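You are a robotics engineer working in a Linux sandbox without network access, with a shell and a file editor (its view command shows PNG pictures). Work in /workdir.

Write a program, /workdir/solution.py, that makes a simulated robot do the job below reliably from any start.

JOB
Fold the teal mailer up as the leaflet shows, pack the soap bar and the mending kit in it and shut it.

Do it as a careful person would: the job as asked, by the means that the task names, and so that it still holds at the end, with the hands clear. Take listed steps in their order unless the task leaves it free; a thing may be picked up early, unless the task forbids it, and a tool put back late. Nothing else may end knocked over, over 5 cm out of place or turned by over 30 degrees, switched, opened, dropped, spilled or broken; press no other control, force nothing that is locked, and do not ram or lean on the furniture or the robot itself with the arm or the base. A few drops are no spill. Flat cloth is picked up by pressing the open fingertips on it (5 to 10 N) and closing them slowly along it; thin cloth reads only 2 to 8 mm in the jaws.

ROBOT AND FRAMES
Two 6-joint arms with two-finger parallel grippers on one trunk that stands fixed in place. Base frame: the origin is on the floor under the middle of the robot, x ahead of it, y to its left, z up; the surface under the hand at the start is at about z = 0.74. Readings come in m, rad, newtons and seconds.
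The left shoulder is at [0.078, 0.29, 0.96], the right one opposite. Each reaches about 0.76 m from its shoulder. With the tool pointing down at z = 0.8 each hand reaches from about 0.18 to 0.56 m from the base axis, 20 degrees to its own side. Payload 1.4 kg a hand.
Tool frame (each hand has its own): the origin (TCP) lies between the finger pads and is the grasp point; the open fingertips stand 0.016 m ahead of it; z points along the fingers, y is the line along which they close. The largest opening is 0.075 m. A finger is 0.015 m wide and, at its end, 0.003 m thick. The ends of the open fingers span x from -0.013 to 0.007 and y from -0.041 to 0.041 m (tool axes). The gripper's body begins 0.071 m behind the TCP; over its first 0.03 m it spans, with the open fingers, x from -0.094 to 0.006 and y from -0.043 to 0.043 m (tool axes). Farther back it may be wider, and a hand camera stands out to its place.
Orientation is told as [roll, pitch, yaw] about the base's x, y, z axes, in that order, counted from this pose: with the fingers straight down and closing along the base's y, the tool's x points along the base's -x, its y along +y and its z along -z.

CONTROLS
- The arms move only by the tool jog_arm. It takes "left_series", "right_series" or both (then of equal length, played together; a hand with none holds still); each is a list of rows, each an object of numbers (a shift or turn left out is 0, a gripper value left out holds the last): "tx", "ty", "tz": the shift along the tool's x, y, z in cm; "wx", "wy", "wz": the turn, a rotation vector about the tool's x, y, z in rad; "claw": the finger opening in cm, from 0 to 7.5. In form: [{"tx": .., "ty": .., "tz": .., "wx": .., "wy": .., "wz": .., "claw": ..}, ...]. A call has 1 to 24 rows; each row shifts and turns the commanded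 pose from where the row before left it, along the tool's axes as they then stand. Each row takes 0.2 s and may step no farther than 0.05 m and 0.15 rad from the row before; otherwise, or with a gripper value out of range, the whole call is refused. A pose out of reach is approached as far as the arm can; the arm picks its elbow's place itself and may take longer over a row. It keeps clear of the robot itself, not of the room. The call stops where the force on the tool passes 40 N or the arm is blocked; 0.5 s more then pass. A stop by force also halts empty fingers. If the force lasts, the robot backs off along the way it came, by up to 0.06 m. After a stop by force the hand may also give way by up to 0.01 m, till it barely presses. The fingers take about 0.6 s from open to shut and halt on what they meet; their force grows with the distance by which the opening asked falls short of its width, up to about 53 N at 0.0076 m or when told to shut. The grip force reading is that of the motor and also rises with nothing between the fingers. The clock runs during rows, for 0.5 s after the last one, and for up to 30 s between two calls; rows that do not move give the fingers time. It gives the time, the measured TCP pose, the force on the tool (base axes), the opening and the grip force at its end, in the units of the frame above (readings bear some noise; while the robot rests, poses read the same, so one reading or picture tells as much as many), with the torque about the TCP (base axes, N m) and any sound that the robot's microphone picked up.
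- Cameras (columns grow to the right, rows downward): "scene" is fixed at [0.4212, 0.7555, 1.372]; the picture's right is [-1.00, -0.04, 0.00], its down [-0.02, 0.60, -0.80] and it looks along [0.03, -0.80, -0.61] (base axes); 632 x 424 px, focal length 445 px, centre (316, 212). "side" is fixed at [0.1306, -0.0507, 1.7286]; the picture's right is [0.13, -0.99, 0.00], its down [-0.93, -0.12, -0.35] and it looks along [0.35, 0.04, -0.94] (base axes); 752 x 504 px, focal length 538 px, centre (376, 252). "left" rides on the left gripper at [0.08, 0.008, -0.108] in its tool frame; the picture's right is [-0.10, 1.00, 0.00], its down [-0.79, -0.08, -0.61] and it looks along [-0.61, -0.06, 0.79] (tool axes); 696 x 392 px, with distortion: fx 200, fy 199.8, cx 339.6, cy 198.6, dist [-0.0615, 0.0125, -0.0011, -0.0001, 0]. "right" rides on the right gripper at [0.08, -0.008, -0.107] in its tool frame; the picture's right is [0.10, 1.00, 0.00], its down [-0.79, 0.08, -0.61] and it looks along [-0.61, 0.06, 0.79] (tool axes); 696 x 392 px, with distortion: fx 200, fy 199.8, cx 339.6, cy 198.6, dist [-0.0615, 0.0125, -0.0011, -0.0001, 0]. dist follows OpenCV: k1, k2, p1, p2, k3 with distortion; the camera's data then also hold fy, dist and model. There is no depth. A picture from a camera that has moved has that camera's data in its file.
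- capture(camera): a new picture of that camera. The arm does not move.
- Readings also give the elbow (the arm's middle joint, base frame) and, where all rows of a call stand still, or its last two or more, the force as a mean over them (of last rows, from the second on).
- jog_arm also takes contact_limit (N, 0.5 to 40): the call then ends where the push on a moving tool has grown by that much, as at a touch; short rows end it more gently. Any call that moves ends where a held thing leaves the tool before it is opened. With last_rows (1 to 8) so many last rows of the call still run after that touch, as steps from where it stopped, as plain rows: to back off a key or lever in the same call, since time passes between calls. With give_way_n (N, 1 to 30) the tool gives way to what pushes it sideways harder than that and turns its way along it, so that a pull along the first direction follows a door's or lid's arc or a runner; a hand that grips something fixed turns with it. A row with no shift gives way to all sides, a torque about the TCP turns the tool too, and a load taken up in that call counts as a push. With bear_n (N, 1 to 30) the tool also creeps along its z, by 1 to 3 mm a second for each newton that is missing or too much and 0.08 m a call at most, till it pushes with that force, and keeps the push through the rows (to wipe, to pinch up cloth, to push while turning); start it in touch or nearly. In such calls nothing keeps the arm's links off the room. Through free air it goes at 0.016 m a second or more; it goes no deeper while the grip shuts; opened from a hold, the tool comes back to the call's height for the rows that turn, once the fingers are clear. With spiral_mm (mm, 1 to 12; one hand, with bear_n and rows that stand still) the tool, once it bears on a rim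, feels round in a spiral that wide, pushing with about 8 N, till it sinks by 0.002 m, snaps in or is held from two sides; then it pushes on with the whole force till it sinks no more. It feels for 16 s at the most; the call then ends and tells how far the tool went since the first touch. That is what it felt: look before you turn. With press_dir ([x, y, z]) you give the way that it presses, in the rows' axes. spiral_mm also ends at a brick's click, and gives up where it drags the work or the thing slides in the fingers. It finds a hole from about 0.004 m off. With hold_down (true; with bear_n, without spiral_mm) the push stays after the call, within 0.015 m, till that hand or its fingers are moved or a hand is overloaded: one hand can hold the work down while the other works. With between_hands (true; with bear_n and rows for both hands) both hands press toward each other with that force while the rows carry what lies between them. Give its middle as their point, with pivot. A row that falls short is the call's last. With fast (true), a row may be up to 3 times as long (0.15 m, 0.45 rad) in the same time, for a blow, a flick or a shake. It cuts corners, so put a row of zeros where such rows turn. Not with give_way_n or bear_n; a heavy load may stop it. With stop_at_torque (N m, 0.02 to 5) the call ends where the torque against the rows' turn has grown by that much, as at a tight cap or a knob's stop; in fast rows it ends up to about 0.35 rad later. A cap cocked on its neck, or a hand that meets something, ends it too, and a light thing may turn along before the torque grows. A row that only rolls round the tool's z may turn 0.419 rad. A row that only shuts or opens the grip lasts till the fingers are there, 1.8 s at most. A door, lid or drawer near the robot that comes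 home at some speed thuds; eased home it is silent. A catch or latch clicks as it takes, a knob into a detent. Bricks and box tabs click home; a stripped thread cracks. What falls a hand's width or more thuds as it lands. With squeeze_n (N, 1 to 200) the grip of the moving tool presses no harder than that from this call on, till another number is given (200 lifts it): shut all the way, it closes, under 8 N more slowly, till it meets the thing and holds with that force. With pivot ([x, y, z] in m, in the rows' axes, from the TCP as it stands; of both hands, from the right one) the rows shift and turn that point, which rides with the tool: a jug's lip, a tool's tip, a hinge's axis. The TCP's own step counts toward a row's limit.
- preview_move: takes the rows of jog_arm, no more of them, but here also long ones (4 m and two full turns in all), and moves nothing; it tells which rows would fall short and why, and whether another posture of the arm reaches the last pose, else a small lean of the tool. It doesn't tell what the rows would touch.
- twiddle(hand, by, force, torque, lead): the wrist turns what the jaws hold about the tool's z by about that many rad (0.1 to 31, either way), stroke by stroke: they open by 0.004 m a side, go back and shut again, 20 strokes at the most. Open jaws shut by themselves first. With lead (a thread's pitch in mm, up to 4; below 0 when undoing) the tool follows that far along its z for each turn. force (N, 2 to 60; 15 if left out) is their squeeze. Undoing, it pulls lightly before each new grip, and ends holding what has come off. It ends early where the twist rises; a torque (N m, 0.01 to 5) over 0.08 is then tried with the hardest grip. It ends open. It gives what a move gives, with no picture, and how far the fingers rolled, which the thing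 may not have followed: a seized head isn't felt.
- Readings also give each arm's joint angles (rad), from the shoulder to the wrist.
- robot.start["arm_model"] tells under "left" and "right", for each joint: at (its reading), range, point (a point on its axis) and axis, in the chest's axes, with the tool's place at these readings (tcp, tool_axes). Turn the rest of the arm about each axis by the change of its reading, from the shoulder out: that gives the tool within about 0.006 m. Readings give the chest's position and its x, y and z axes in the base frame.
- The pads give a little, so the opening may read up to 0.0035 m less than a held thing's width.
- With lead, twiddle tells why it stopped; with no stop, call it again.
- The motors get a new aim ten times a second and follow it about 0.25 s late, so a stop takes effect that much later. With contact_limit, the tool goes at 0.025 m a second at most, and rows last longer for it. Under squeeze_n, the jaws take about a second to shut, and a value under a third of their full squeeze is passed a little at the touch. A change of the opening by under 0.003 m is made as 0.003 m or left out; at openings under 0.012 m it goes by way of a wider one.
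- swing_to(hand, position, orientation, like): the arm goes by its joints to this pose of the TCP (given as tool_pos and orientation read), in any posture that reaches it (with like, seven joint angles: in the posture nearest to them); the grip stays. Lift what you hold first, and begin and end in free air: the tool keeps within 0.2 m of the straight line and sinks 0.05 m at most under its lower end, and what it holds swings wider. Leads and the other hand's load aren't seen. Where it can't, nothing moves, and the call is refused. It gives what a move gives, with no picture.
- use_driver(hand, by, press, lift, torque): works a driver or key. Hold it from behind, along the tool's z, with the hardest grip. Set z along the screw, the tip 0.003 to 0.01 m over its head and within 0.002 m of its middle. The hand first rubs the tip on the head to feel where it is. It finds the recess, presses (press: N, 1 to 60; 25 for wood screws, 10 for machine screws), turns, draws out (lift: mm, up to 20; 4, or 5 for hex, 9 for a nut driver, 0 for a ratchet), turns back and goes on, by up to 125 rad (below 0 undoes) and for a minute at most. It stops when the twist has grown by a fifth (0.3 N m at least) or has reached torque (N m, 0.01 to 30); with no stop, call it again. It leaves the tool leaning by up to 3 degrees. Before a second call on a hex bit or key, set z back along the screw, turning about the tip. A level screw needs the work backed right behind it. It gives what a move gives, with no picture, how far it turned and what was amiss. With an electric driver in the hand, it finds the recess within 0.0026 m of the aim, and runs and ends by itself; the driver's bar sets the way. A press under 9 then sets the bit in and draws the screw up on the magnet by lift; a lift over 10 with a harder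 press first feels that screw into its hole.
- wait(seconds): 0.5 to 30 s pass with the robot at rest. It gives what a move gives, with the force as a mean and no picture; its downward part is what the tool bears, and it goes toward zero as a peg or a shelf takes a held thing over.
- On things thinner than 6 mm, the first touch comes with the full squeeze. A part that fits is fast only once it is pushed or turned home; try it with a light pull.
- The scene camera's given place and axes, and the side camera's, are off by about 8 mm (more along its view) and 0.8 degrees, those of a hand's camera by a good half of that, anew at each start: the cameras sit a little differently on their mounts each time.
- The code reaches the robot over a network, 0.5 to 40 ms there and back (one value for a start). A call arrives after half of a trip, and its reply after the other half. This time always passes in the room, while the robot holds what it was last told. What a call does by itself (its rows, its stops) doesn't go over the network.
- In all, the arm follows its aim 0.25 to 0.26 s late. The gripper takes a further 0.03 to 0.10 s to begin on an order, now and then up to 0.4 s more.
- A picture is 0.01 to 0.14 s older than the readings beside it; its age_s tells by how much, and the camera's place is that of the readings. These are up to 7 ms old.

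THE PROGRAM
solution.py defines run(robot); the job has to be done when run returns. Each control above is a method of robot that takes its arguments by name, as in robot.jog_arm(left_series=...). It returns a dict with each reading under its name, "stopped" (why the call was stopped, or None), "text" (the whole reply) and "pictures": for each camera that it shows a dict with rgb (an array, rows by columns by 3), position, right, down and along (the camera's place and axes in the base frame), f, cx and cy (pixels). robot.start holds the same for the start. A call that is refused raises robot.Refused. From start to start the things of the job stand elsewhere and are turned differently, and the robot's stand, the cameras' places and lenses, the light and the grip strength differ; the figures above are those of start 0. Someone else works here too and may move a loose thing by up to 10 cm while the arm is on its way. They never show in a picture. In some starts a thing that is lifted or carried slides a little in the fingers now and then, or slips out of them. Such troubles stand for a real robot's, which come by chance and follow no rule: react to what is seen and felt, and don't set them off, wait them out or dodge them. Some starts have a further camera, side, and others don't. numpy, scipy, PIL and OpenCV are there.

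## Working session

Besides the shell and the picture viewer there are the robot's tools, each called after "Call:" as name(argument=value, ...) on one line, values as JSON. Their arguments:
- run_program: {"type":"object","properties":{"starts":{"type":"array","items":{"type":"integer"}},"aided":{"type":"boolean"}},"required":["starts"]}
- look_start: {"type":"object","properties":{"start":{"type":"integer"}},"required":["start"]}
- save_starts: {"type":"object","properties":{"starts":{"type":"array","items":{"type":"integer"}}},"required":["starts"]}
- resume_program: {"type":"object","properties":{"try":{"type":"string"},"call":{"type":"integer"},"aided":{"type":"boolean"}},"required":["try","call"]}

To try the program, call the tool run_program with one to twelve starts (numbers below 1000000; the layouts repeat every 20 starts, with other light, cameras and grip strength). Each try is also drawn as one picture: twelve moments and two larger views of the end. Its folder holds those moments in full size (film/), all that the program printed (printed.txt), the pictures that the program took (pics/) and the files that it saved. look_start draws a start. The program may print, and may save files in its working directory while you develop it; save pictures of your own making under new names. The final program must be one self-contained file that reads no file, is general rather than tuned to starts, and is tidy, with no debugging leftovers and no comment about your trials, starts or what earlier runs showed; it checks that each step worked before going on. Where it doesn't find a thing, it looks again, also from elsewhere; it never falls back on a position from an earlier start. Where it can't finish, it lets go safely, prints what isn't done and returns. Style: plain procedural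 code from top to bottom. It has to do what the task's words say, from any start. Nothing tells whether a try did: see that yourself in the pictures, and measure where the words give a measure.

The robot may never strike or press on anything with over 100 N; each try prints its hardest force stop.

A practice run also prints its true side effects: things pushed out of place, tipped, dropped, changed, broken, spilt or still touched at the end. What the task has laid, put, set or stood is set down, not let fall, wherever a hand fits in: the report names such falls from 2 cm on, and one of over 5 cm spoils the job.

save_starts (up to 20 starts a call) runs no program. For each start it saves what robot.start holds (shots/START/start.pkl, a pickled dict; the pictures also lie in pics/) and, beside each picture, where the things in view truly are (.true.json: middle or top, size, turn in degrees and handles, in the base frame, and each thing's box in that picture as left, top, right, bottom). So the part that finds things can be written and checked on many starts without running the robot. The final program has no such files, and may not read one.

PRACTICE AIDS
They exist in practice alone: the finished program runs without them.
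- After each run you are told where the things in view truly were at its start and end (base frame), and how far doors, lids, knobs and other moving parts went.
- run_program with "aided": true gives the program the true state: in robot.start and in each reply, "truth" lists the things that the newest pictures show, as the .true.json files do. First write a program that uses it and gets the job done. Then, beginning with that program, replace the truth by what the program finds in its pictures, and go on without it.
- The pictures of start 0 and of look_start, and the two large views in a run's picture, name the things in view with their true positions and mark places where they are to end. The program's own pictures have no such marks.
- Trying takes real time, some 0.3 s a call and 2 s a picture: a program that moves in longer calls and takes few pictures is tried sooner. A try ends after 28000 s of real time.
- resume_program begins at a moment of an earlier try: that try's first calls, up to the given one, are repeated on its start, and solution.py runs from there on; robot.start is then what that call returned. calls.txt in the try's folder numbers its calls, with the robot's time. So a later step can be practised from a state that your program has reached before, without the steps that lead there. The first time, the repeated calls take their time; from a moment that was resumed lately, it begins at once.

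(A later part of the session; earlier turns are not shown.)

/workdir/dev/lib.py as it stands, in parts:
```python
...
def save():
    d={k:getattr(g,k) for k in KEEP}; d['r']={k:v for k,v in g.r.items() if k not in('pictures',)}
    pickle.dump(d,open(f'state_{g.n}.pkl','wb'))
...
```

```bash
cd /workdir; cat dev/p/d_steps.py
```

```text
# ---------------------------------------------------------------- holding and sliding the mailer

WALL_X, LID_X = 435, 390  # how far ahead of the robot the mailer stands for its walls, and for its lid


def down(force):
    return vec(0, 0, -force)


def sideways(s, lean=25):
    """Jaws closing along u and the camera outward: the hand fits between front and back wall."""
    return leaning(s, lean, 90, -90)


def bear_down(s, point, axes, force, claw=0, tip=TIP):
    """Come down on a place from above and go on pressing it."""
    touch = pose(point, axes, claw, tip=tip)
    move({s: [shifted(touch, 0, 0, max(90 - point[2], 30)), shifted(touch, 0, 0, 11)]})
    move({s: [touch, pose(point, axes, claw, down(force), tip)]}, speed=40, turn=0.3)


def lift_off(s, height=90):
    move({s: [shifted(aim(s), 0, 0, 0), shifted(aim(s), 0, 0, height)]}, speed=80)


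def beside(s):
    """Where a hand turns its body inward before it reaches into the box."""
    return pose((-25, s * 150, 125), sideways(s))


def hold_floor(s, u=5, v=40, lean=27):
    move({s: beside(s)})
    bear_down(s, (u, s * v, CARD), sideways(s, lean), 19)


def release_floor(s):
    lift_off(s)
    move({s: beside(s)})


def curl(s):
    return fold(("top", s)) + fold(("inner", s))


def side_done(s):
    """Whether an outer wall stands, with its inner wall down inside it."""
    return fold(("outer", s)) > 84 and curl(s) > 140


def half_rolled(s):
    return not side_done(s) and (fold(("outer", s)) > 12 or curl(s) > 55)


def drag_contact(s, turn):
    """Where and how a hand bears on the mailer to slide it: point, axes, opening and tip."""
    if side_done(s):
        return vec(0, s * 83, 67), sideways(s, 20), 50, (-3, 0, 16)
    if half_rolled(s):
        return vec(0, s * 35, CARD), sideways(s, 25), 0, TIP
    if max(fold("back"), fold("front")) > 20:
        return vec(0, s * 118, CARD), sideways(s, 30), 0, TIP
    frame = rz(-S.belief[2] - turn / 2)
    wish = frame @ vec(0, s * 80, 0) + vec(400 - S.belief[0], -S.belief[1], 0) @ rz(S.belief[2]) * 0.4
    choices = np.clip(wish, (-35, -135, CARD), (35, 135, CARD)), np.clip(wish, (-90, -65, CARD), (190, 65, CARD))
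    return min(choices, key=lambda p: np.linalg.norm(p - wish)), frame @ upright(s, 20, 10), 0, TIP


def drag(x, force=4.5):
    """Slide the mailer toward its place square before the robot, with both hands bearing on it."""
    turn = np.clip(-S.belief[2], -50, 50)
    contacts = {s: drag_contact(s, turn) for s in SIDES}

    def along(s, share, height=0, push=0, pull=0):
        point, axes, claw, tip = contacts[s]
        way = from_base(vec(x, 0, TABLE_Z))
        here, there = (rz(turn * t) @ point + way * t for t in (share, share + 0.01))
        return pose(here + (0, 0, height), rz(turn * share) @ axes, claw, down(push) + pull * unit(there - here), tip)

    move({s: [along(s, 0, 125 - contacts[s][0][2]), along(s, 0, 30)] for s in SIDES})
    glance(*SIDES)
    move({s: [along(s, 0), along(s, 0, push=force)] for s in SIDES}, speed=40, turn=0.3)
    move({s: [along(s, t, 0, force, 0.55 * force) for t in np.linspace(0, 1, 6)] for s in SIDES}, speed=60, turn=0.3)
    ends = {s: along(s, 1, 0, force, 0.55 * force) for s in SIDES}
    behind = {s: (ends[s].place + ends[s].axes @ TIP - fingertips(s)) * (1, 1, 0) for s in SIDES}
    move({s: ends[s]._replace(place=ends[s].place + np.clip(behind[s], -15, 15)) for s in SIDES}, speed=40)
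    move({s: [along(s, 1, push=2), along(s, 1), along(s, 1, 125 - contacts[s][0][2])] for s in SIDES}, speed=80)
    S.belief[:3] = x, 0, S.belief[2] + turn


def in_place(x, drags, tries):
    """Whether the mailer stands near enough to its place, after so many drags in a row and tries of the step."""
    leeway = 45 if any(map(half_rolled, SIDES)) else 22 if drags == 0 and tries < 2 else 10 + 3 * drags
    return S.belief[0] > 358 and (abs(S.belief[:3] - (x, 0, 0)) < (leeway, leeway, leeway / 2.6)).all()


# ---------------------------------------------------------------- the front and back walls

def curl_flaps():
    """Bend the ends of both side flaps up a little, so that a finger gets under them."""
    def outer_finger(s, v, z, inward=0, downward=0):
        return pose((0, s * v, z), upright(s, 8, 5), 75, (0, -s * inward, -downward), (5, s * 37.5, 16))

    def arc(s, angle, force, radius=67):
        return outer_finger(s, 151.4 + radius * cosd(angle), radius * sind(angle), force * cosd(angle), force * sind(angle))

    move({s: [outer_finger(s, 229, 60), outer_finger(s, 229, 25)] for s in SIDES}, rest=1)
    glance(*SIDES)
    move({s: [outer_finger(s, 229, 0), outer_finger(s, 229, 0, 0, 4), outer_finger(s, 218, 0, 6, 3),
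              outer_finger(s, 218, 0, 5, 2)] for s in SIDES}, speed=40, turn=0.3)
    move({s: [outer_finger(s, 217, 12, 5)] + [arc(s, a, 6) for a in (25, 40, 55, 66, 55, 40)]
          + [arc(s, 28, 3), arc(s, 22, 0, 80), outer_finger(s, 232, 70)] for s in SIDES}, speed=60)
    expect({name: angle for s in SIDES for name, angle in ((("top", s), 14), (("inner", s), 4))})


def under_flap(s):
    """The height halfway between the table and the curled end of a side flap."""
    return np.clip(panel_corners(S.folds)[INDEX["inner", s]][2, 2] / 2 - 1, 5, 10)


def flap_grip():
    return pose((0, -196, 27), upright(RIGHT, 52, 8))


def lower_finger(v, z, claw):
    return pose((0, -v, z), upright(RIGHT, 52, 8), claw, tip=(0, -claw / 2, 16))


def pinch_flap():
    """Take the end of the right side flap by its faces."""
    move({RIGHT: [lower_finger(245, 70, 26), lower_finger(238, 25, 26)]}, rest=1)
    glance(RIGHT)
    z = under_flap(RIGHT)
    move({RIGHT: [lower_finger(230, z, 26), lower_finger(210, z, 26), lower_finger(200, 18, 26), flap_grip()]},
         speed=40, turn=0.3, rest=3)
    if opening(RIGHT) < 1:
        raise Trouble("the side flap is not in the fingers")


def tip_blank(u, angles, turn=0.35):
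    """Tilt the blank, held by its flap, about the line across it at u."""
    move({RIGHT: [turned(flap_grip(), vec(u, 0, 0), ry(-angle)) for angle in angles]}, turn=turn)


def release_flap():
    """Sink the lower finger clear of the flap before drawing it out, or it drags the blank along."""
    move({RIGHT: aim(RIGHT)._replace(opening=16)}, rest=2)
    move({RIGHT: [lower_finger(206, 15, 36), lower_finger(211, 10, 50)]}, speed=40)
    move({RIGHT: [lower_finger(228, 10, 50), lower_finger(258, 28, 50), pose((-10, -240, 95), upright(RIGHT, 45), 50)]})


def on_wall(end, angle, radius, v, axes, force=0, gap=4):
    """Shut fingers pushing the back (end +1) or front (-1) wall inward, where it stands at an angle."""
    up, inward = vec(end * cosd(angle), 0, sind(angle)), vec(-end * sind(angle), 0, cosd(angle))
    return pose(vec(end * 54, v, CARD / 2) + radius * up - gap * inward, axes, 0, force * inward)


def swung(share=1):
    """The turn of the left hand with which it reaches far enough ahead."""
    return rz(share * max(6, 8 - S.belief[2]))


def way_under_lid():
    return [pose((90, 250, 90), upright(LEFT, 30, 10))] + [
        pose((u, v, z), swung() @ upright(LEFT, tilt, pitch)) for u, v, z, tilt, pitch in (
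            (165, 175, 45, 52, 8), (170, 140, 25, 55, 2), (170, 100, 25, 62, 2), (170, 55, 25, 66, 2), (170, 55, 45, 66, 2))]


def back_wall_arc(limit):
    return [on_wall(1, angle, radius, v, swung(np.interp(angle, (35, 75), (1, 0))) @ upright(LEFT, tilt, pitch), force, gap)
            for angle, radius, v, tilt, pitch, force, gap in (
                (35, 115, 55, 66, 2, 1, 8), (50, 112, 55, 66, 0, 1.2, 8), (65, 108, 55, 66, 0, 1.5, 8),
                (75, 100, 50, 65, 0, 1.7, 8), (85, 70, 45, 65, 0, 2.2, 8), (100, 55, 45, 62, 0, 3, 8),
                (115, 55, 45, 60, 0, 3.5, 6), (135, 50, 45, 52, 0, 6, 4), (145, 50, 45, 42, -3, 11, 4),
                (154, 50, 45, 33, -7, 16, 4), (163, 50, 45, 26, -10, 21, 4), (168, 50, 45, 26, -10, 23, 4)) if angle <= limit]


def start_back_wall():
    """Tilt the blank by a side flap to get the left fingers under the lid, and bend the back wall up with them."""
    way = way_under_lid()
    move({LEFT: way[:2]})
    pinch_flap()
    tip_blank(-116, (8, 18))
    move({LEFT: way[2:]}, speed=80)
    tip_blank(-116, (10, 6))
    release_flap()
    move({RIGHT: pose((-25, -130, 120), upright(RIGHT, 15, 25), 75)})
    bear_down(RIGHT, (-15, -15, CARD), upright(RIGHT, 0, 25), 18, 75)  # two fingertips keep the blank from turning
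    arc = back_wall_arc(100)
    move({LEFT: arc}, speed=50, turn=0.35, rest=1)
    move({LEFT: [shifted(p, 0, 0, 0) for p in arc[::-1]]}, speed=60)
    move({LEFT: way[::-1]})
    lift_off(RIGHT, 100)
    expect({"back": 45, "lid": 0, ("wing", LEFT): 20})


def raise_back_wall():
    """Fold the back wall far over, as it springs halfway back."""
    hold, axes = (-22, -15, CARD), leaning(RIGHT, 40, 0, -90)
    move({LEFT: way_under_lid()[0], RIGHT: pose((-25, -150, 110), leaning(RIGHT, 30, 30, -45))})
    bear_down(RIGHT, hold, axes, 20)
    glance(LEFT)
    move({LEFT: way_under_lid()[1:]}, speed=100)
    ease = [on_wall(1, a, 50, 45, upright(LEFT, np.interp(a, (120, 160), (58, 28)), np.interp(a, (135, 160), (0, -10))),
                    max(a - 90, 0) / 7) for a in range(160, 55, -10)]
    for path, speed in ((back_wall_arc(168), 50), (ease, 25)):
        move({LEFT: path, RIGHT: [pose(hold, axes, 0, (np.clip(-0.7 * p.wrench[0], 0, 3), 0, -20)) for p in path]},
             speed=speed, turn=0.35, rest=1)
    move({LEFT: [pose((100, 120, 50), upright(LEFT, 58)), pose((100, 190, 70), upright(LEFT, 50, 5)),
                 pose((20, 220, 120), upright(LEFT, 35, 8))]})
    lift_off(RIGHT, 70)
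    move({RIGHT: pose((-35, -150, 120), leaning(RIGHT, 30, 30, -45))})
    expect({"back": 82, "lid": -21, ("back ear", LEFT): -34, ("back ear", RIGHT): -34, ("wing", LEFT): 15})


def start_front_wall():
    """Hold the front wall down and tilt the rest up about its crease, so that its edge stays off the table."""
    move({LEFT: pose((-70, 110, 100), leaning(LEFT, 22, 30, -60))})
    bear_down(LEFT, (-78, 35, CARD), leaning(LEFT, 25, 20, -90), 14)
    pinch_flap()
    tip_blank(-54, (12, 24, 36, 44, 52))
    tip_blank(-54, (40, 30, 22), turn=0.25)
    lift_off(LEFT, 50)
    tip_blank(-54, (12, 2))
    release_flap()
    move({LEFT: pose((-70, 120, 110), leaning(LEFT, 22, 30, -60))})
    expect({"front": 21})


def raise_front_wall():
    def on_front(angle, force=0):
        return on_wall(-1, angle, 52, np.interp(angle, (100, 140), (35, 48)),
                       leaning(LEFT, np.interp(angle, (145, 160), (42, 36)), np.interp(angle, (100, 140), (25, 40)), -90), force, 4.5)

    hold_floor(RIGHT, 16, 48, 35)
    axes = leaning(LEFT, 38, 25, -90)
    move({LEFT: [pose((-90, 120, 110), leaning(LEFT, 30, 30, -60)), pose((-135, 40, 80), axes), pose((-138, 30, 35), axes)]}, rest=1)
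    glance(LEFT)
    move({LEFT: [pose((-127, 27, 7), axes), on_front(15)]}, speed=80)
    move({LEFT: [on_front(angle, force) for angle, force in ((35, 1.9), (55, 2.5), (75, 3.2), (90, 3.7), (105, 4.2), (120, 4.7),
                                                             (132, 5), (145, 10), (154, 15), (163, 20), (168, 22))]},
         speed=60, turn=0.3, rest=1)
    move({LEFT: [on_front(a, max(a - 90, 0) / 7) for a in range(160, 55, -10)]}, speed=25)
    move({LEFT: [pose((-110, 60, 90), leaning(LEFT, 30, 25, -90)), pose((-80, 150, 120), leaning(LEFT, 25, 40, -45))]})
    release_floor(RIGHT)
    expect({"front": 87, ("front ear", LEFT): -40, ("front ear", RIGHT): -40})


# ---------------------------------------------------------------- the ears and the sides

WALL = {1: "back", -1: "front"}


def moment(angle, length):
    """About what a crease of this length takes to bend, in N mm."""
    return 0.032 * length * min(angle, 0.35 * angle + 7.8)


def turn_ear(s, end):
    """Sweep one ear in, nearly flat against its wall, so that it springs back to square."""
    axes, height, radius = (leaning(s, 55, 40, 30), 13, 40) if end > 0 else (upright(s, 55, 5), 19, 36)
    wall = fold(WALL[end])
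    up, inward, outward = vec(end * cosd(wall), 0, sind(wall)), vec(-end * sind(wall), 0, cosd(wall)), vec(0, s, 0)

    def on_ear(angle, effort=1.0):
        along, ahead = cosd(angle) * outward + sind(angle) * inward, cosd(angle) * inward - sind(angle) * outward
        return pose(vec(end * 54, s * 85, CARD / 2) + height * up + radius * along - 8 * ahead, axes, 0,
                    effort * moment(angle, 56) / radius * ahead)

    move({s: [pose((end * 112, s * 160, 75), axes), pose((end * 112, s * 118, height), axes)]})
    last = [on_ear(160, 1.5), on_ear(166, 1.8)] if end > 0 else []
    move({s: [on_ear(-30, 0)] + [on_ear(a) for a in (0, 25, 50, 75, 100, 120, 135, 150)] + last}, speed=60, turn=0.3, rest=1)
    move({s: [on_ear(a, max(a - 80, 0) / 70) for a in range(150, 50, -15)]}, speed=30)
    move({s: shifted(on_ear(50, 0), 0, s * 45, 55)})
    expect({(WALL[end] + " ear", s): 87, WALL[end]: wall - 5})


def open_ears(s):
    return [end for end in WALL if fold((WALL[end] + " ear", s)) < 75 and not half_rolled(s)]


def turn_ears(s):
    hold_floor(-s)
    move({s: pose((-10, s * 200, 95), upright(s, 45, 5))}, rest=1)
    glance(s)
    for end in open_ears(s):
        turn_ear(s, end)
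    release_floor(-s)


def pull_wall(s, end):
    """Take an ear by its faces and turn its wall upright with it: the ear of a leaning wall blocks the side."""
    def on_ear(turn, claw):
        grip = pose((end * 29, s * 86, 42), upright(s, 0, 22), claw)
        return turned(grip, vec(end * 54, 0, CARD / 2), ry(-end * turn))

    turn = 96 - fold(WALL[end])
    move({s: [shifted(on_ear(0, 40), 0, 0, 50), on_ear(0, 40)]}, speed=100)
    move({s: on_ear(0, 0)}, rest=3)
    if opening(s) < 1:
        raise Trouble("the ear is not in the fingers")
    move({s: on_ear(turn, 0)}, turn=0.25, rest=1)
    move({s: on_ear(turn - 6, 0)}, turn=0.25)
    move({s: on_ear(turn - 6, 30)}, rest=2)
    move({s: shifted(aim(s), 0, 0, 55)})
    expect({WALL[end]: 87})


def pull_walls(s):
    hold_floor(-s)
    move({s: pose((-10, s * 160, 110), upright(s, 25, 15), 40)}, rest=1)
    glance(s)
    for end in WALL:
        pull_wall(s, end)
    move({s: pose((-25, s * 160, 125), upright(s, 15, 15), 40)})
    release_floor(-s)


def walls_upright(s):
    return min(fold("front"), fold("back")) > 83 or half_rolled(s) or side_done(s)


def on_flap(s, outer, curled, tilt, claw, radius, inward, downward, pitch=22):
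    """The inner fingertip on the side flap. With no claw given, the other one is beside the outer wall."""
    v, z = vec(88, CARD / 2) + sum(length * vec(cosd(angle), sind(angle)) for length, angle in (
        (63.4, outer), (6.6, outer + curled / 2), (radius, outer + curled), (CARD / 2, outer + curled - 90)))
    claw = min((90.5 - v) / cosd(tilt), 75) if claw is None else claw
    return pose((-8, s * v, z), upright(s, tilt, pitch), claw, (0, -s * inward, -downward), (0, -s * claw / 2, 16))


def on_outer_wall(s, angle, radius, tilt, claw, inward=0, downward=0, gap=2, u=-6):
< truncated lines 331-364 >
...slots."""
    def on_inner(claw, outward=0, downward=0):
        return pose((-6, s * 80, 16), upright(s, 0, 22), claw, (0, s * outward, -downward), (0, -s * max(claw, 9) / 2, 16))

    move({s: [astride(s, 26, 1, 4), astride(s, 20, 1), astride(s, 15)]}, speed=20, turn=0.3, rest=1)
    move({s: on_inner(0)}, rest=3)
    move({s: on_inner(0, 9, 5)}, rest=1)
    move({s: [on_inner(15, 9, 5), on_inner(18, 8, 7)]}, rest=2)
    move({s: on_inner(18, 3, 3)}, rest=1)
    move({s: [on_inner(18), astride(s, 30)]}, rest=2)
    move({s: shifted(aim(s), 0, 0, 90)})


def press_wall_top(s):
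    """Press on a standing side, harder each time, till both its tabs have clicked."""
    top = pose((0, s * 84, 67), sideways(s, 25), 50, tip=(-3, 0, 16))
    move({s: [shifted(top, -10, s * 25, 45), shifted(top, 0, 0, 12)]})
    for force in (7, 12, 17):
        move({s: [top, top._replace(wrench=np.r_[down(force), 0, 0, 0])]}, speed=40, rest=1)
        if S.clicks >= 2:
            break
    lift_off(s, 45)


def lock_side(s):
    """Raise an outer wall, roll its inner wall down over the ears and seat the tabs."""
    hold_floor(-s)
    lying = not (half_rolled(s) or side_done(s))
    move({s: [pose((-10, s * 210, 95), upright(s, 50, 8)), pose((-8, s * 230, 85), upright(s, 55, 8)),
              pose((-8, s * 238, 30 if lying else 85), upright(s, 55, 8))]}, rest=1)
    glance(s)
    if side_done(s):
        move({s: [shifted(astride(s, 55, height=h), 0, s * 10, 0) for h in (100, 20)]}, speed=80)
    else:
        raise_side(s)
        if fingertips(s)[2] > 50:
            raise Trouble("the inner wall has not gone down")
        move({s: on_flap(s, 90, 157, 8, None, 50, 1.5, 3)}, speed=20, turn=0.3)
    latch_side(s)
    expect({**dict(zip((("outer", s), ("top", s), ("inner", s)), LOCKED)), "front": 87, "back": 87})
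    move({s: pose((-15, s * 160, 125), sideways(s), 50)}, rest=1)
    glance(s)
    if side_done(s):
        press_wall_top(s)
    if S.clicks >= 2:
        S.locked, S.clicks = S.locked | {s}, 0
    move({s: beside(s)._replace(opening=50)})
    release_floor(-s)


# ---------------------------------------------------------------- the soap and the kit

HAND_HULL = vec((102, -22, -103), (102, 22, -103), (102, -22, -135), (102, 22, -135),
                (-94, -43, -71), (-94, 43, -71), (-94, -43, -101), (-94, 43, -101))
PITCH = 22  # pitched so far toward the robot, the hand stays clear of the open lid


def find_item(name):
    """An item's x, y and yaw in the base frame, roughly."""
    def best(views, *others):
        return min([spot_item(view, name) for view in views] + list(others), key=lambda found: found[0])

    error, place = best(S.views)
    if error > 0.07:
        error, place = best([take(camera) for camera in S.fixed_cameras], (error, place))
    for x, y in ((330, 300), (430, 380), (400, 200)):
        if error < 0.15:
            break
        move({s: square_to_robot(x, s * y, 190, upright(s, 5, 10)) for s in SIDES}, rest=1)
        error, place = best([take(s) for s in SIDES])
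        move({s: ready(s) for s in SIDES})
    if error > 0.15:
        raise Trouble(f"the {name} is not to be seen")
    S.items[name] = place
    return place


def over_item(s, grip, height, claw=75):
    """The hand over an item's middle, its jaws across the item. A grip is x, y, yaw and pitch."""
    return square_to_robot(*grip[:2], height, rz(grip[2]) @ upright(s, 0, grip[3]), claw)


def choose_grip(s, place):
    """The way to face an item that keeps the hand off the robot and strains the arm least."""
    def strain(grip):
        low = over_item(s, grip, 5)
        hull = to_base(HAND_HULL @ low.axes.T + low.place)
        joints, miss = joints_for(s, *over_item(s, grip, 60)[:2], S.arms[s].aim)
        return 20 * ((hull[:, 0] < 185) & (hull[:, 2] < 890)).any() + miss + abs(joints[5]) + (PITCH - grip[3]) / 10

    return min((vec(*place[:2], (place[2] + turn + 180) % 360 - 180, pitch) for turn in (0, 180) for pitch in (PITCH, 0, -15)), key=strain)


def holding(s, name):
    return abs(opening(s) - ITEMS[name][1]) < 5


def carry(s, name, path, speed=120, rest=0):
    move({s: path}, speed=speed, rest=rest)
    if not holding(s, name):
        raise Trouble(f"the {name} is not in the fingers")


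def slide_out(s, name, place):
    """With a fingertip, slide an item that lies too near the robot to be gripped. Gives its new place."""
    way = 90 * unit(np.r_[parking(place)[:2] - place[:2], 0])
    start, end = (from_base(vec(*place[:2], TABLE_Z + ITEMS[name][2]) + t * way) for t in (0, 1))
    axes = rz(-S.belief[2]) @ upright(s, 0, -25)
    bear_down(s, start, axes, 4)
    move({s: pose(end, axes, 0, down(4) + 2 * unit(end - start))}, speed=60)
    lift_off(s)
    return place + way


def pick_up(name):
    """Hover over an item till a look confirms its place, then take it. Gives the hand and its grip."""
    place = find_item(name)
    s = LEFT if from_base(vec(*place[:2], 0))[1] > 0 else RIGHT
    for look in range(9):
        grip, near = choose_grip(s, place), place[0] < 270
        move({s: over_item(s, grip, 110 if near or look == 0 else 60)}, rest=1)
        error, place = spot_item(take(s), name)
        if error > 0.15:
            raise Trouble(f"the {name} is no longer where it was")
        settled = look > 0 and error < 0.06 and np.linalg.norm(place[:2] - grip[:2]) < 8
        grip[:3] = *place[:2], grip[2] + (place[2] - grip[2] + 90) % 180 - 90
        if settled and not near:
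            break
        if settled:
            place = slide_out(s, name, place)
    else:
        raise Trouble(f"the {name} does not lie as it can be taken")
    move({s: [over_item(s, grip, 35), over_item(s, grip, 5)]}, speed=60)
    S.held = s, name, grip
    move({s: over_item(s, grip, 5, 0)}, rest=3, squeeze_n=30)
    carry(s, name, over_item(s, grip, 20, 0), 60)
    return s, grip


def put_down(s, name, goal):
    move({s: [goal, goal._replace(wrench=np.r_[down(2), 0, 0, 0])]}, speed=40)
    move({s: goal._replace(opening=ITEMS[name][1] + 8)}, rest=2, squeeze_n=200)
    S.held = None
    move({s: shifted(aim(s), 0, 0, 30)}, speed=80)


def parking(place):
    """Where an item lies out of the way: x, y and yaw."""
    return vec(np.clip(place[0], 390, 480), np.sign(place[1]) * np.clip(abs(place[1]), 345, 400), 0)


def park(s, name, grip, height=20):
    spot = np.r_[parking(vec(grip[0], s * abs(grip[1]))), grip[3]]
    carry(s, name, [over_item(s, grip + t * (spot - grip), height, 0) for t in (0.33, 0.67, 1)] + [over_item(s, spot, 20, 0)], 100)
    put_down(s, name, over_item(s, spot, 5, 0))
    move({s: over_item(s, spot, 110)})
    S.items[name] = spot[:3]


def in_the_way(name):
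    """Whether an item lies where the blank and the hands need room, and can be moved aside."""
    if name not in S.items:
        return True
    place, (length, width, _) = S.items[name], ITEMS[name]
    blank = to_base(np.vstack([panel_points(S.folds), *panel_corners(S.folds)]))
    return (abs(place[1]) - abs(length * sind(place[2]) / 2) - abs(width * cosd(place[2]) / 2) < 285
            and np.linalg.norm(blank[:, :2] - parking(place)[:2], axis=1).min() > 60)


def make_room(name):
    find_item(name)
    if in_the_way(name):
        s, grip = pick_up(name)
        park(s, name, grip)


def pack(name):
    """Set an item down on its own half of the mailer's floor."""
    seen = [view.side for view in S.views if shows_in_box(view, name)]
    if seen:
        S.packed[name] = -next(iter(S.packed.values()), seen[0])
        return
    s, grip = pick_up(name)
    if grip[3] != PITCH:
        return park(s, name, grip)
    half = -s if s in S.packed.values() else s
    goal = pose((4, half * 32, CARD + 4), upright(s, 0, PITCH))
    stop = vec(S.belief[0] - 25, S.belief[1] + s * 200, S.belief[2], PITCH)
    carry(s, name, [over_item(s, grip + t * (stop - grip), 20, 0) for t in (0.33, 0.67, 1)])
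    carry(s, name, [over_item(s, stop, 95, 0), shifted(goal, -29, 0, 88)], rest=1)
    glance(-s)
    tips = fingertips(s)
    error, place = spot_item(take(s), name, tips[2] - 5)
    if error < 0.1:
        goal = shifted(goal, np.clip(tips[0] - from_base(vec(*place[:2], 0))[0], -25, 12), 0, 0)
    carry(s, name, [shifted(goal, 0, 0, 78), shifted(goal, 0, 0, 30)], 80)
    if fingertips(s)[2] > 50:
        raise Trouble(f"the {name} does not go into the box")
    put_down(s, name, goal)
    move({s: shifted(aim(s), -20, 0, 70)}, rest=1)
    if shows_in_box(take(s), name):
        S.packed[name] = half
    move({s: shifted(aim(s), -10, s * 120, 30)})


# ---------------------------------------------------------------- the lid

LID_HINGE = vec(54, 0, 64.5)


def lid_axes(angle):
    """The directions along a panel that leans forward by an angle, and out of its inner face."""
    return vec(-sind(angle), 0, cosd(angle)), vec(-cosd(angle), 0, -sind(angle))


def lid_lean():
    return fold("back") + fold("lid") - 90


def hold_item(s):
    axes = leaning(s, 25, 45, -90)
    move({s: pose((-30, s * 130, 125), axes)})
    bear_down(s, (-12, s * 30, 22), axes, 18)


def release_item(s):
    lift_off(s, 80)
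    move({s: pose((-30, s * 140, 130), leaning(s, 25, 45, -70))})


def start_wing(s, lid):
    """Take a wing by its faces and turn it in: a push on the flat wing would only bend the lid forward."""
    def on_edge(angle, claw, back=0):
        up, hinge, axes = lid_axes(lid)[0], LID_HINGE + (0, s * 77, 0), ry(-lid) @ sideways(s, 50)
        return turned(pose(hinge + 55 * up + (0, s * 28, 0) - back * axes[:, 2], axes, claw), hinge, rot(up * np.radians(s * angle)))

    wing = fold(("wing", s))
    move({s: [shifted(on_edge(wing, 60, 70), -40, 0, 0), on_edge(wing, 60, 55), on_edge(wing, 60)]})
    move({s: on_edge(wing, 0)}, rest=3)
    if opening(s) < 1:
        raise Trouble("the wing is not in the fingers")
    move({s: [on_edge(angle, 0) for angle in np.linspace(wing, 108, 6)]}, turn=0.4, rest=1)
    move({s: [on_edge(80, 0), on_edge(58, 0)]}, turn=0.4)
    move({s: on_edge(58, 30)}, rest=2)
    move({s: on_edge(58, 30, 60)})
    expect({("wing", s): 53})


def fold_wing(s):
    """Sweep a wing in and pinch it flat on the lid, so that it springs back to square."""
    def on_wing(angle, give, claw=62, effort=1.0, radius=36, gap=3):
        """The near fingertip on the wing, with the lid giving way by some degrees."""
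        (up, inward), outward = lid_axes(lid + give), vec(0, s, 0)
        along, ahead = cosd(angle) * outward + sind(angle) * inward, cosd(angle) * inward - sind(angle) * outward
        force = effort * np.clip(3 * (angle - 53), 0, moment(angle, 95)) / radius
        return pose(LID_HINGE + 57 * up + 77 * outward + radius * along - gap * ahead,
                    ry(-max(lid + give, -12)) @ sideways(s, 70), claw, max(force, 0) * ahead, (0, -s * claw / 2, 16))

    hold_item(-s)
    glance(s)
    lid = lid_lean()
    if fold(("wing", s)) < 48:
        start_wing(s, max(lid, -10))
    behind = on_wing(25, 0)
    move({s: [shifted(behind, -30, s * 70, 10), shifted(behind, 0, s * 40, 0), behind]})
    move({s: [on_wing(*step) for step in ((50, 1), (70, 5), (90, 4), (105, 3, 56), (120, 3, 48), (135, 3, 40))]}, speed=50, turn=0.3)
    flat = on_wing(172, 3, 6, 0, 34, 0)
    move({s: flat._replace(opening=28)}, speed=30)
    move({s: flat._replace(opening=0)}, rest=3)
    move({s: [on_wing(145, 3, 39, 0.4), on_wing(130, 3, 47, 0.4), on_wing(110, 3, 54, 0.2), on_wing(80, 3, 58, 0)]}, speed=30)
    move({s: [shifted(aim(s), 0, s * 70, 10), pose((-20, s * 185, 140), upright(s, 25, 15))]})
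    release_item(-s)
    expect({("wing", s): 92, "lid": lid + 92 - fold("back")})


def fold_tuck():
    """Take the tuck flap by its side edge and twist it forward."""
    def on_tuck(lid, tuck, claw=0, force=0, back=0):
        axes = ry(-max(lid + tuck, 0)) @ sideways(RIGHT, 55)
        point = LID_HINGE + 105 * lid_axes(lid)[0] + 28 * lid_axes(lid + tuck)[0] + (0, -40, 0)
        return pose(point - back * axes[:, 2], axes, claw, (force, 0, 0))

    hold_item(LEFT)
    glance(RIGHT)
    lid, tuck = lid_lean(), fold("tuck")
    move({RIGHT: [shifted(on_tuck(lid, tuck, 50, back=75), -30, -40, 0), on_tuck(lid, tuck, 50, back=60), on_tuck(lid, tuck, 50)]})
    move({RIGHT: on_tuck(lid, tuck)}, rest=3)
    if opening(RIGHT) < 1:
        raise Trouble("the tuck flap is not in the fingers")
    move({RIGHT: [on_tuck(-8, a, force=1 + a / 40) for a in (20, 45, 70, 86) if a > tuck]}, turn=0.4, rest=2)
    move({RIGHT: [on_tuck(-5, 70, force=1), on_tuck(0, 45)]}, turn=0.4)
    move({RIGHT: on_tuck(0, 45, 30)}, rest=2)
    move({RIGHT: [on_tuck(0, 45, 30, back=70), pose((-20, -170, 200), leaning(RIGHT, 35, 60, -45), 30)]})
    release_item(LEFT)
    expect({"tuck": 38, "lid": 0})


def shut_lid():
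    """With one finger on the lid and one on the tuck flap, steer the flap in behind the front wall."""
    def at_corner(lid, tuck, effort=1):
        (up, inward), (along, under), pitch = lid_axes(lid), lid_axes(lid + tuck), max(lid - 36, 20)
        radius = np.clip((43 * cosd(lid - pitch) - 2.5 + 2.5 * cosd(tuck)) / sind(tuck), 30, 39)
        on_tuck = np.clip(4.6 * (tuck - 40), 0, moment(tuck, 145)) / radius
        on_lid = max(0, moment(lid, 154) - on_tuck * (radius + 105 * cosd(tuck))) / 72
        return pose(LID_HINGE + 105 * up + radius * along - 2.5 * under + (0, -15, 0), ry(-pitch) @ sideways(RIGHT, 20), 43,
                    effort * (on_tuck * under + on_lid * inward), (0, 21.5, 16))

    def on_lid(lid, force, claw=70, pitch=-5, radius=70):
        up, inward = lid_axes(lid)
        return pose(LID_HINGE + radius * up - 2.5 * inward + (0, -15, 0), ry(-pitch) @ sideways(RIGHT, 20), claw,
                    force * inward, (0, -claw / 2, 16))

    move({LEFT: pose((-20, 140, 130), leaning(LEFT, 30, 90, 45), 60)})
    bear_down(LEFT, (-8, 84, 69), leaning(LEFT, 35, 90, 90), 19, 60, (6, 0, 16))
    glance(RIGHT)
    behind = at_corner(min(lid_lean() - 8, -10), 30, 0)
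    move({RIGHT: [shifted(behind, -110, -130, 20), shifted(behind, -60, 0, 50), shifted(behind, 0, 0, 40), behind]})
    move({RIGHT: [at_corner(*step) for step in ((0, 36), (10, 42), (20, 46), (35, 50), (45, 54))]}, speed=50)
    steer(RIGHT, [at_corner(*step) for step in ((50, 60), (52, 72), (53, 86), (53, 100), (53, 112), (53, 120), (54, 121),
                                                (57, 118, 0.9), (60, 115, 0.8), (63, 112, 0.75), (65, 110, 0.75), (65, 110, 0.75))])
    steer(RIGHT, [on_lid(66, 3, 46, 15, 65), on_lid(68, 3.5, 56, 3, 65), on_lid(72, 4, radius=66)])
    move({RIGHT: [on_lid(78, 5), on_lid(84, 6), on_lid(90, 8)]}, speed=30, rest=2)
    move({RIGHT: [on_lid(90, 0), shifted(on_lid(90, 0), 0, 0, 50)]}, speed=30)
    move({RIGHT: shifted(aim(RIGHT), 0, -110, 15)})
    lift_off(LEFT, 55)
    move({LEFT: pose((-20, 150, 135), leaning(LEFT, 30, 90, 45), 60)})
    expect({"lid": 91, "tuck": 88})
```

```bash
cd /workdir; cat dev/p/e_job.py; cat dev/dry.py
```

```text
# ---------------------------------------------------------------- the job

def back_off():
    """Set down what is carried, open the hands and draw them out along their fingers, then up and aside."""
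    if S.held and holding(*S.held[:2]):
        s, name, grip = S.held
        here = vec(*to_base(fingertips(s))[:2], S.belief[2], grip[3])
        with suppress(Trouble):
            carry(s, name, over_item(s, here, 95, 0), 60)
            park(s, name, here, 95)
    S.held = None
    for s in SIDES:
        with suppress(Trouble):
            move({s: shifted(aim(s), 0, 0, 0)}, squeeze_n=200)
            if opening(s) > 1:
                move({s: aim(s)._replace(opening=min(opening(s) + 18, 75))}, rest=2)
    for s in sorted(SIDES, key=lambda s: -fingertips(s)[2]):
        with suppress(Trouble):
            for _ in range(5):
                if fingertips(s)[2] < 105 and abs(fingertips(s)[1]) < 165:
                    move({s: shifted(aim(s), *(-28 * aim(s).axes[:, 2]))}, speed=80)
        with suppress(Trouble):
            move({s: shifted(aim(s), 0, 0, max(125 - fingertips(s)[2], 0))})
            move({s: shifted(aim(s), 0, s * max(170 - s * fingertips(s)[1], 0), 0)})


def recover():
    """Get clear of the mailer and measure it anew, from higher up if need be."""
    for height in (135, 175, 215):
        back_off()
        with suppress(Trouble):
            return survey(10, True, height) if S.flat_x else None
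    raise Trouble("the mailer is not to be seen")


def ears_begun():
    return any(fold((wall + " ear", s)) > 45 for wall in WALL.values() for s in SIDES)


def front_begun():
    return fold("front") > 13 and fold("back") > 45


def wing_done(s):
    return fold(("wing", s)) > 84 or lid_lean() > 25


def list_steps():
    """What is to be done, in order: its name, how, how it is told to be done, and at which x the mailer stands."""
    steps = [("finding the blank", calibrate, lambda: S.flat_x, None)]
    for name in ITEMS:
        steps.append((f"making room by the {name}", partial(make_room, name), lambda name=name: len(S.locked) == 2 or not in_the_way(name), None))
    steps += [("curling the side flaps", curl_flaps, lambda: front_begun() or min(map(curl, SIDES)) > 9, S.flat_x),
              ("starting the back wall", start_back_wall, lambda: front_begun() or fold("back") > 32, S.flat_x),
              ("raising the back wall", raise_back_wall, lambda: front_begun() or fold("back") > 68, S.flat_x),
              ("starting the front wall", start_front_wall, front_begun, WALL_X),
              ("raising the front wall", raise_front_wall, lambda: ears_begun() or fold("front") > 72, WALL_X)]
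    for s, side in HAND.items():
        steps += [(f"turning the {side} ears in", partial(turn_ears, s), lambda s=s: not open_ears(s), WALL_X),
                  (f"pulling the walls up by the {side} ears", partial(pull_walls, s), partial(walls_upright, s), WALL_X),
                  (f"locking the {side} side", partial(lock_side, s), lambda s=s: s in S.locked, WALL_X)]
    for name in ITEMS:
        steps.append((f"packing the {name}", partial(pack, name), lambda name=name: name in S.packed, LID_X))
    for s, side in HAND.items():
        steps.append((f"folding the {side} wing", partial(fold_wing, s), partial(wing_done, s), LID_X))
    return steps + [("folding the tuck flap", fold_tuck, lambda: fold("tuck") > 25 or lid_lean() > 25, LID_X),
                    ("shutting the lid", shut_lid, lambda: lid_lean() > 84, LID_X)]


def steps_left():
    return [(what, action, x) for what, action, done, x in list_steps() if not done()]


def attempt(what, action, slack=4):
    try:
        action()
        survey(slack)
    except Trouble as why:
        print(f"Trouble with {what}: {why}.")
        recover()


def run(robot):
    begin(robot)
    tries, drags = Counter(), 0
    try:
        while steps_left():
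            what, action, x = steps_left()[0]
            if tries[what] == 5 or drags == 9:
                raise Trouble(f"{what} does not succeed")
            if x and not in_place(x, drags, tries[what]):
                drags += 1
                attempt("sliding the mailer", partial(drag, x), 10)
            else:
                tries[what], drags = tries[what] + 1, 0
                attempt(what, action)
        print("The mailer is folded, packed and shut.")
    except Trouble as why:
        back_off()
        print(f"Stopped: {why}. Not done: {', '.join(what for what, _, _ in steps_left())}.")
"""kinematic dry run: perfect arm, looks accept what is expected"""
import sys, main as M, util, numpy as np, inspect
from main import *
import geo
np.set_printoptions(suppress=True,precision=0,linewidth=200)
class Fake:
    class Refused(Exception): pass
    def __init__(s,st): s.start=st; s.r={k:v for k,v in st.items()}; s.t=0; s.n=0
    def jog_arm(f,**k):
        f.n+=1
        for s in SIDES:
            rows=k.get(HAND[s]+'_series')
            if not rows: continue
            n=len(rows)
            for r in rows:
                if np.linalg.norm([r['tx'],r['ty'],r['tz']])>5 or np.linalg.norm([r['wx'],r['wy'],r['wz']])>0.15: print('  ROW',where(),r)
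            q=S.arms[s].aim; p,a,_=forward(s,q)
            f.r[HAND[s]+'_tool_pos']=p/1000; f.r[HAND[s]+'_orientation']=Rotation.from_matrix(a@DOWN).as_euler('xyz'); f.r[HAND[s]+'_joint angles']=np.insert(q,2,0)
            f.r[HAND[s]+'_opening']=max(rows[-1]['claw']/100,0.002)
        f.t+=n*0.2+0.5; f.r['text']=''; return dict(f.r)
    def swing_to(f,**k): return dict(f.r)
def where():
    st=[x for x in inspect.stack() if x.filename.endswith('main.py') and x.function not in('move','play','call','<lambda>','<listcomp>')]
    return '<'.join(f'{x.function}:{x.lineno}' for x in st[:2])
def dry(n,full=True,x0=None):
    st=util.start(n); T=util.truth(n); f=Fake(st); begin(f); t=T['teal mailer']; S.belief[:3]=t['centre'][0]*1000,t['centre'][1]*1000,t['yaw']+90
    items={k:vec(T[k]['centre'][0]*1000,T[k]['centre'][1]*1000,T[k]['yaw']) for k in ITEMS}; pics=[0]
    M.press_wall_top=lambda s:(pw0(s),setattr(S,"clicks",2))
    def take(c): pics[0]+=1; return SimpleNamespace(side=c)
    M.take=take; M.mount_camera=lambda *a:None; place=S.belief[:3].copy(); M.find_mailer=lambda:S.belief.__setitem__(slice(0,3),place); 
    M.fit_views=lambda v,b,sl,lo:SimpleNamespace(belief=b.copy(),doubt=S.doubt,folds=S.folds.copy(),found=vec(100),expected=vec(100))
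    M.spot_item=lambda v,k,floor=0:(0.01 if not floor else 1,items[k].copy())
    def put(s,name,goal): items[name]=np.r_[to_base(goal.place+goal.axes@TIP)[:2],0]; print('   put',name,items[name]); put0(s,name,goal)
    M.put_down=put
    def jf(s,place,axes,near):
        q,miss=jf0(s,place,axes,near)
        if inspect.stack(0)[1].function=='move': worst[0]=max(worst[0],miss); trace.append((s,place,axes,S.arms[s].opening))
        return q,miss
    def mv(paths,**k):
        worst[0]=0; trace.clear(); before={s:aim(s) for s in SIDES}
        mv0(paths,**k); o=''
        if worst[0]>1.5: o+=f' miss {worst[0]:.1f}'
        cur={s:(before[s].place,before[s].axes,before[s].opening) for s in SIDES}; ap=(999,''); sh=999
        per={s:[t[1:] for t in trace if t[0]==s] for s in SIDES}; N=max(map(len,per.values()))
        for i in list(range(N-1,-1,-3)):
            for s in SIDES:
                if per[s]: cur[s]=per[s][i]
            if np.linalg.norm(cur[1][0]-cur[-1][0])<330: ap=min(ap,geo.apart(cur[1][:2],cur[1][2],cur[-1][:2],cur[-1][2]))
            for s in SIDES:
                if per[s]: sh=min(sh,geo.shelf((to_base(cur[s][0])-[0,0,740],rz(S.belief[2])@cur[s][1]),cur[s][2],s,0))
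        if ap[0]<30: o+=f' apart {ap}'
        if sh<12: o+=f' shelf {sh}'
        if o: print('  ',where(),o)
    worst=[0]; trace=[]; M.joints_for=jf; M.move=mv
    print('start',n,S.belief[:3])
    def attempt(what,action,slack=4):
        try: action(); survey()
        except Trouble as e:
            import traceback; print('  TROUBLE',e,[f'{x.name}:{x.lineno}' for x in traceback.extract_tb(e.__traceback__)][-4:]); raise SystemExit
        if full: print(what,f'{f.t:.0f}s',f.n,'calls',pics[0],'pics')
    M.attempt=attempt; M.holding=lambda *a:True; M.shows_in_box=lambda v,k:abs(items[k][1])<80
    try: run(f)
    except SystemExit: pass
pw0=M.press_wall_top
put0,jf0,mv0=M.put_down,M.joints_for,M.move
if __name__=='__main__':
    for a in sys.argv[1:]: dry(int(a.rstrip('f')),a.endswith('f'))
```

View /workdir/runs/100_start4008/film.png

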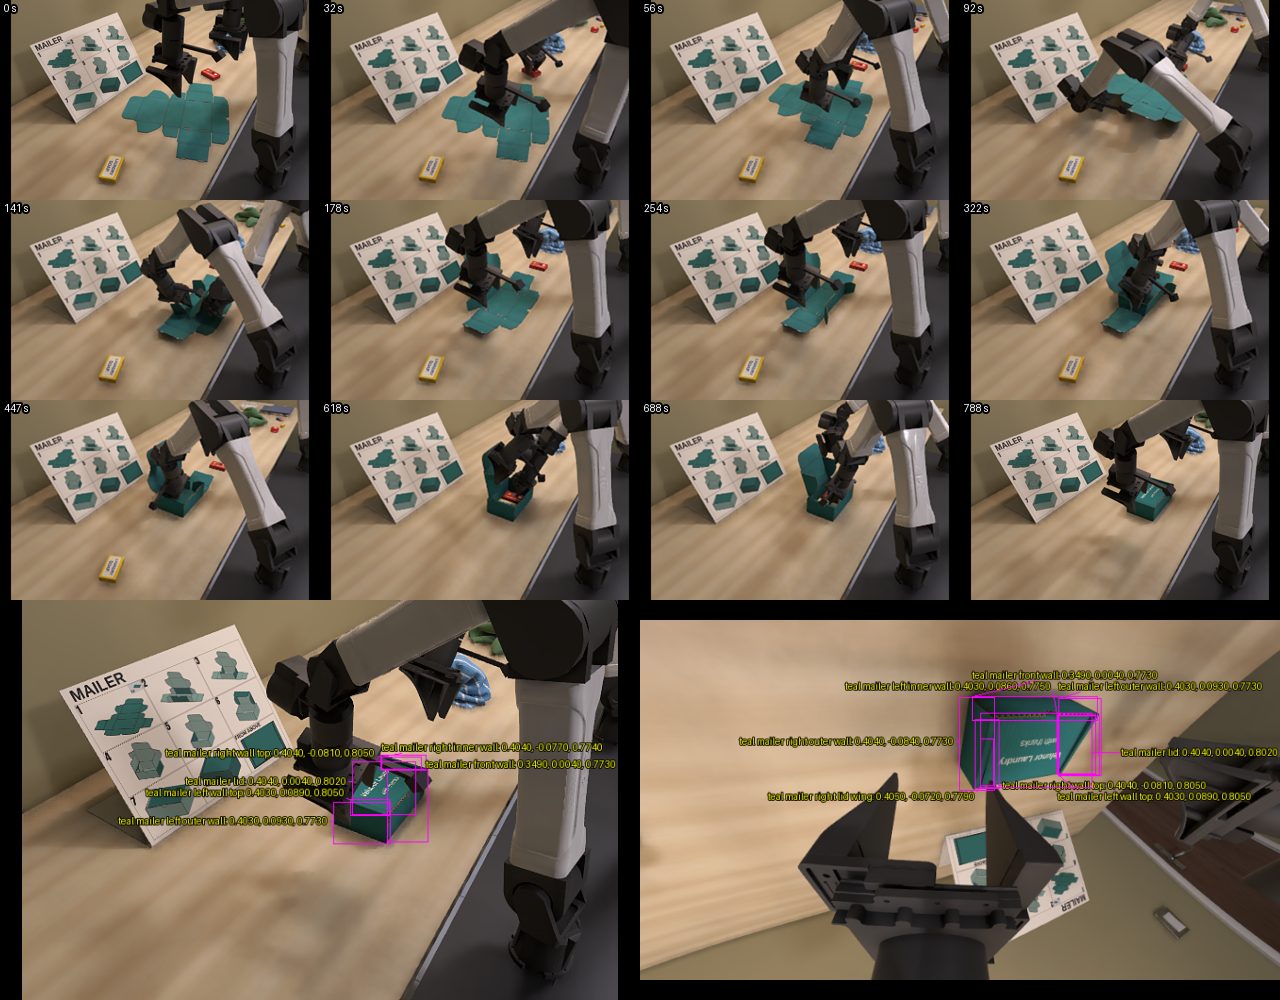

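```bash
cd /workdir; python - <<'E'
from PIL import Image
import glob
ims=[]
for d in sorted(glob.glob('runs/100_*')):
    im=Image.open(d+'/film.png'); ims.append(im.crop((640,620,1280,980)).resize((480,270)))
W=Image.new('RGB',(480*3,270*4))
for i,im in enumerate(ims): W.paste(im,((i%3)*480,(i//3)*270))
W.save('v/t.png'); print(sorted(glob.glob('runs/100_*')))
E
for d in runs/100_*; do echo == $d; cat $d/printed.txt; done; head -5 runs/100_start4008/calls.txt; grep -n -i "block\|stop" runs/100_start4008/calls.txt | head
```

```text
['runs/100_start10001', 'runs/100_start1004', 'runs/100_start11002', 'runs/100_start12003', 'runs/100_start2005', 'runs/100_start3006', 'runs/100_start4008', 'runs/100_start5010', 'runs/100_start6012', 'runs/100_start7015', 'runs/100_start8017', 'runs/100_start9013']
== runs/100_start10001
The mailer is folded, packed and shut.
== runs/100_start1004
The mailer is folded, packed and shut.
== runs/100_start11002
The mailer is folded, packed and shut.
== runs/100_start12003
The mailer is folded, packed and shut.
== runs/100_start2005
The mailer is folded, packed and shut.
== runs/100_start3006
The mailer is folded, packed and shut.
== runs/100_start4008
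Trouble with folding the left wing: a move was cut short (stopped in row 2 (left hand): the arm was blocked (hand on the other arm); the commanded pose is now the measured one).
The mailer is folded, packed and shut.
== runs/100_start5010
The mailer is folded, packed and shut.
== runs/100_start6012
The mailer is folded, packed and shut.
== runs/100_start7015
The mailer is folded, packed and shut.
== runs/100_start8017
The mailer is folded, packed and shut.
== runs/100_start9013
The mailer is folded, packed and shut.
1 0.1 s capture
2 0.2 s capture
3 0.2 s capture
4 0.3 s capture
5 6.5 s jog_arm
```

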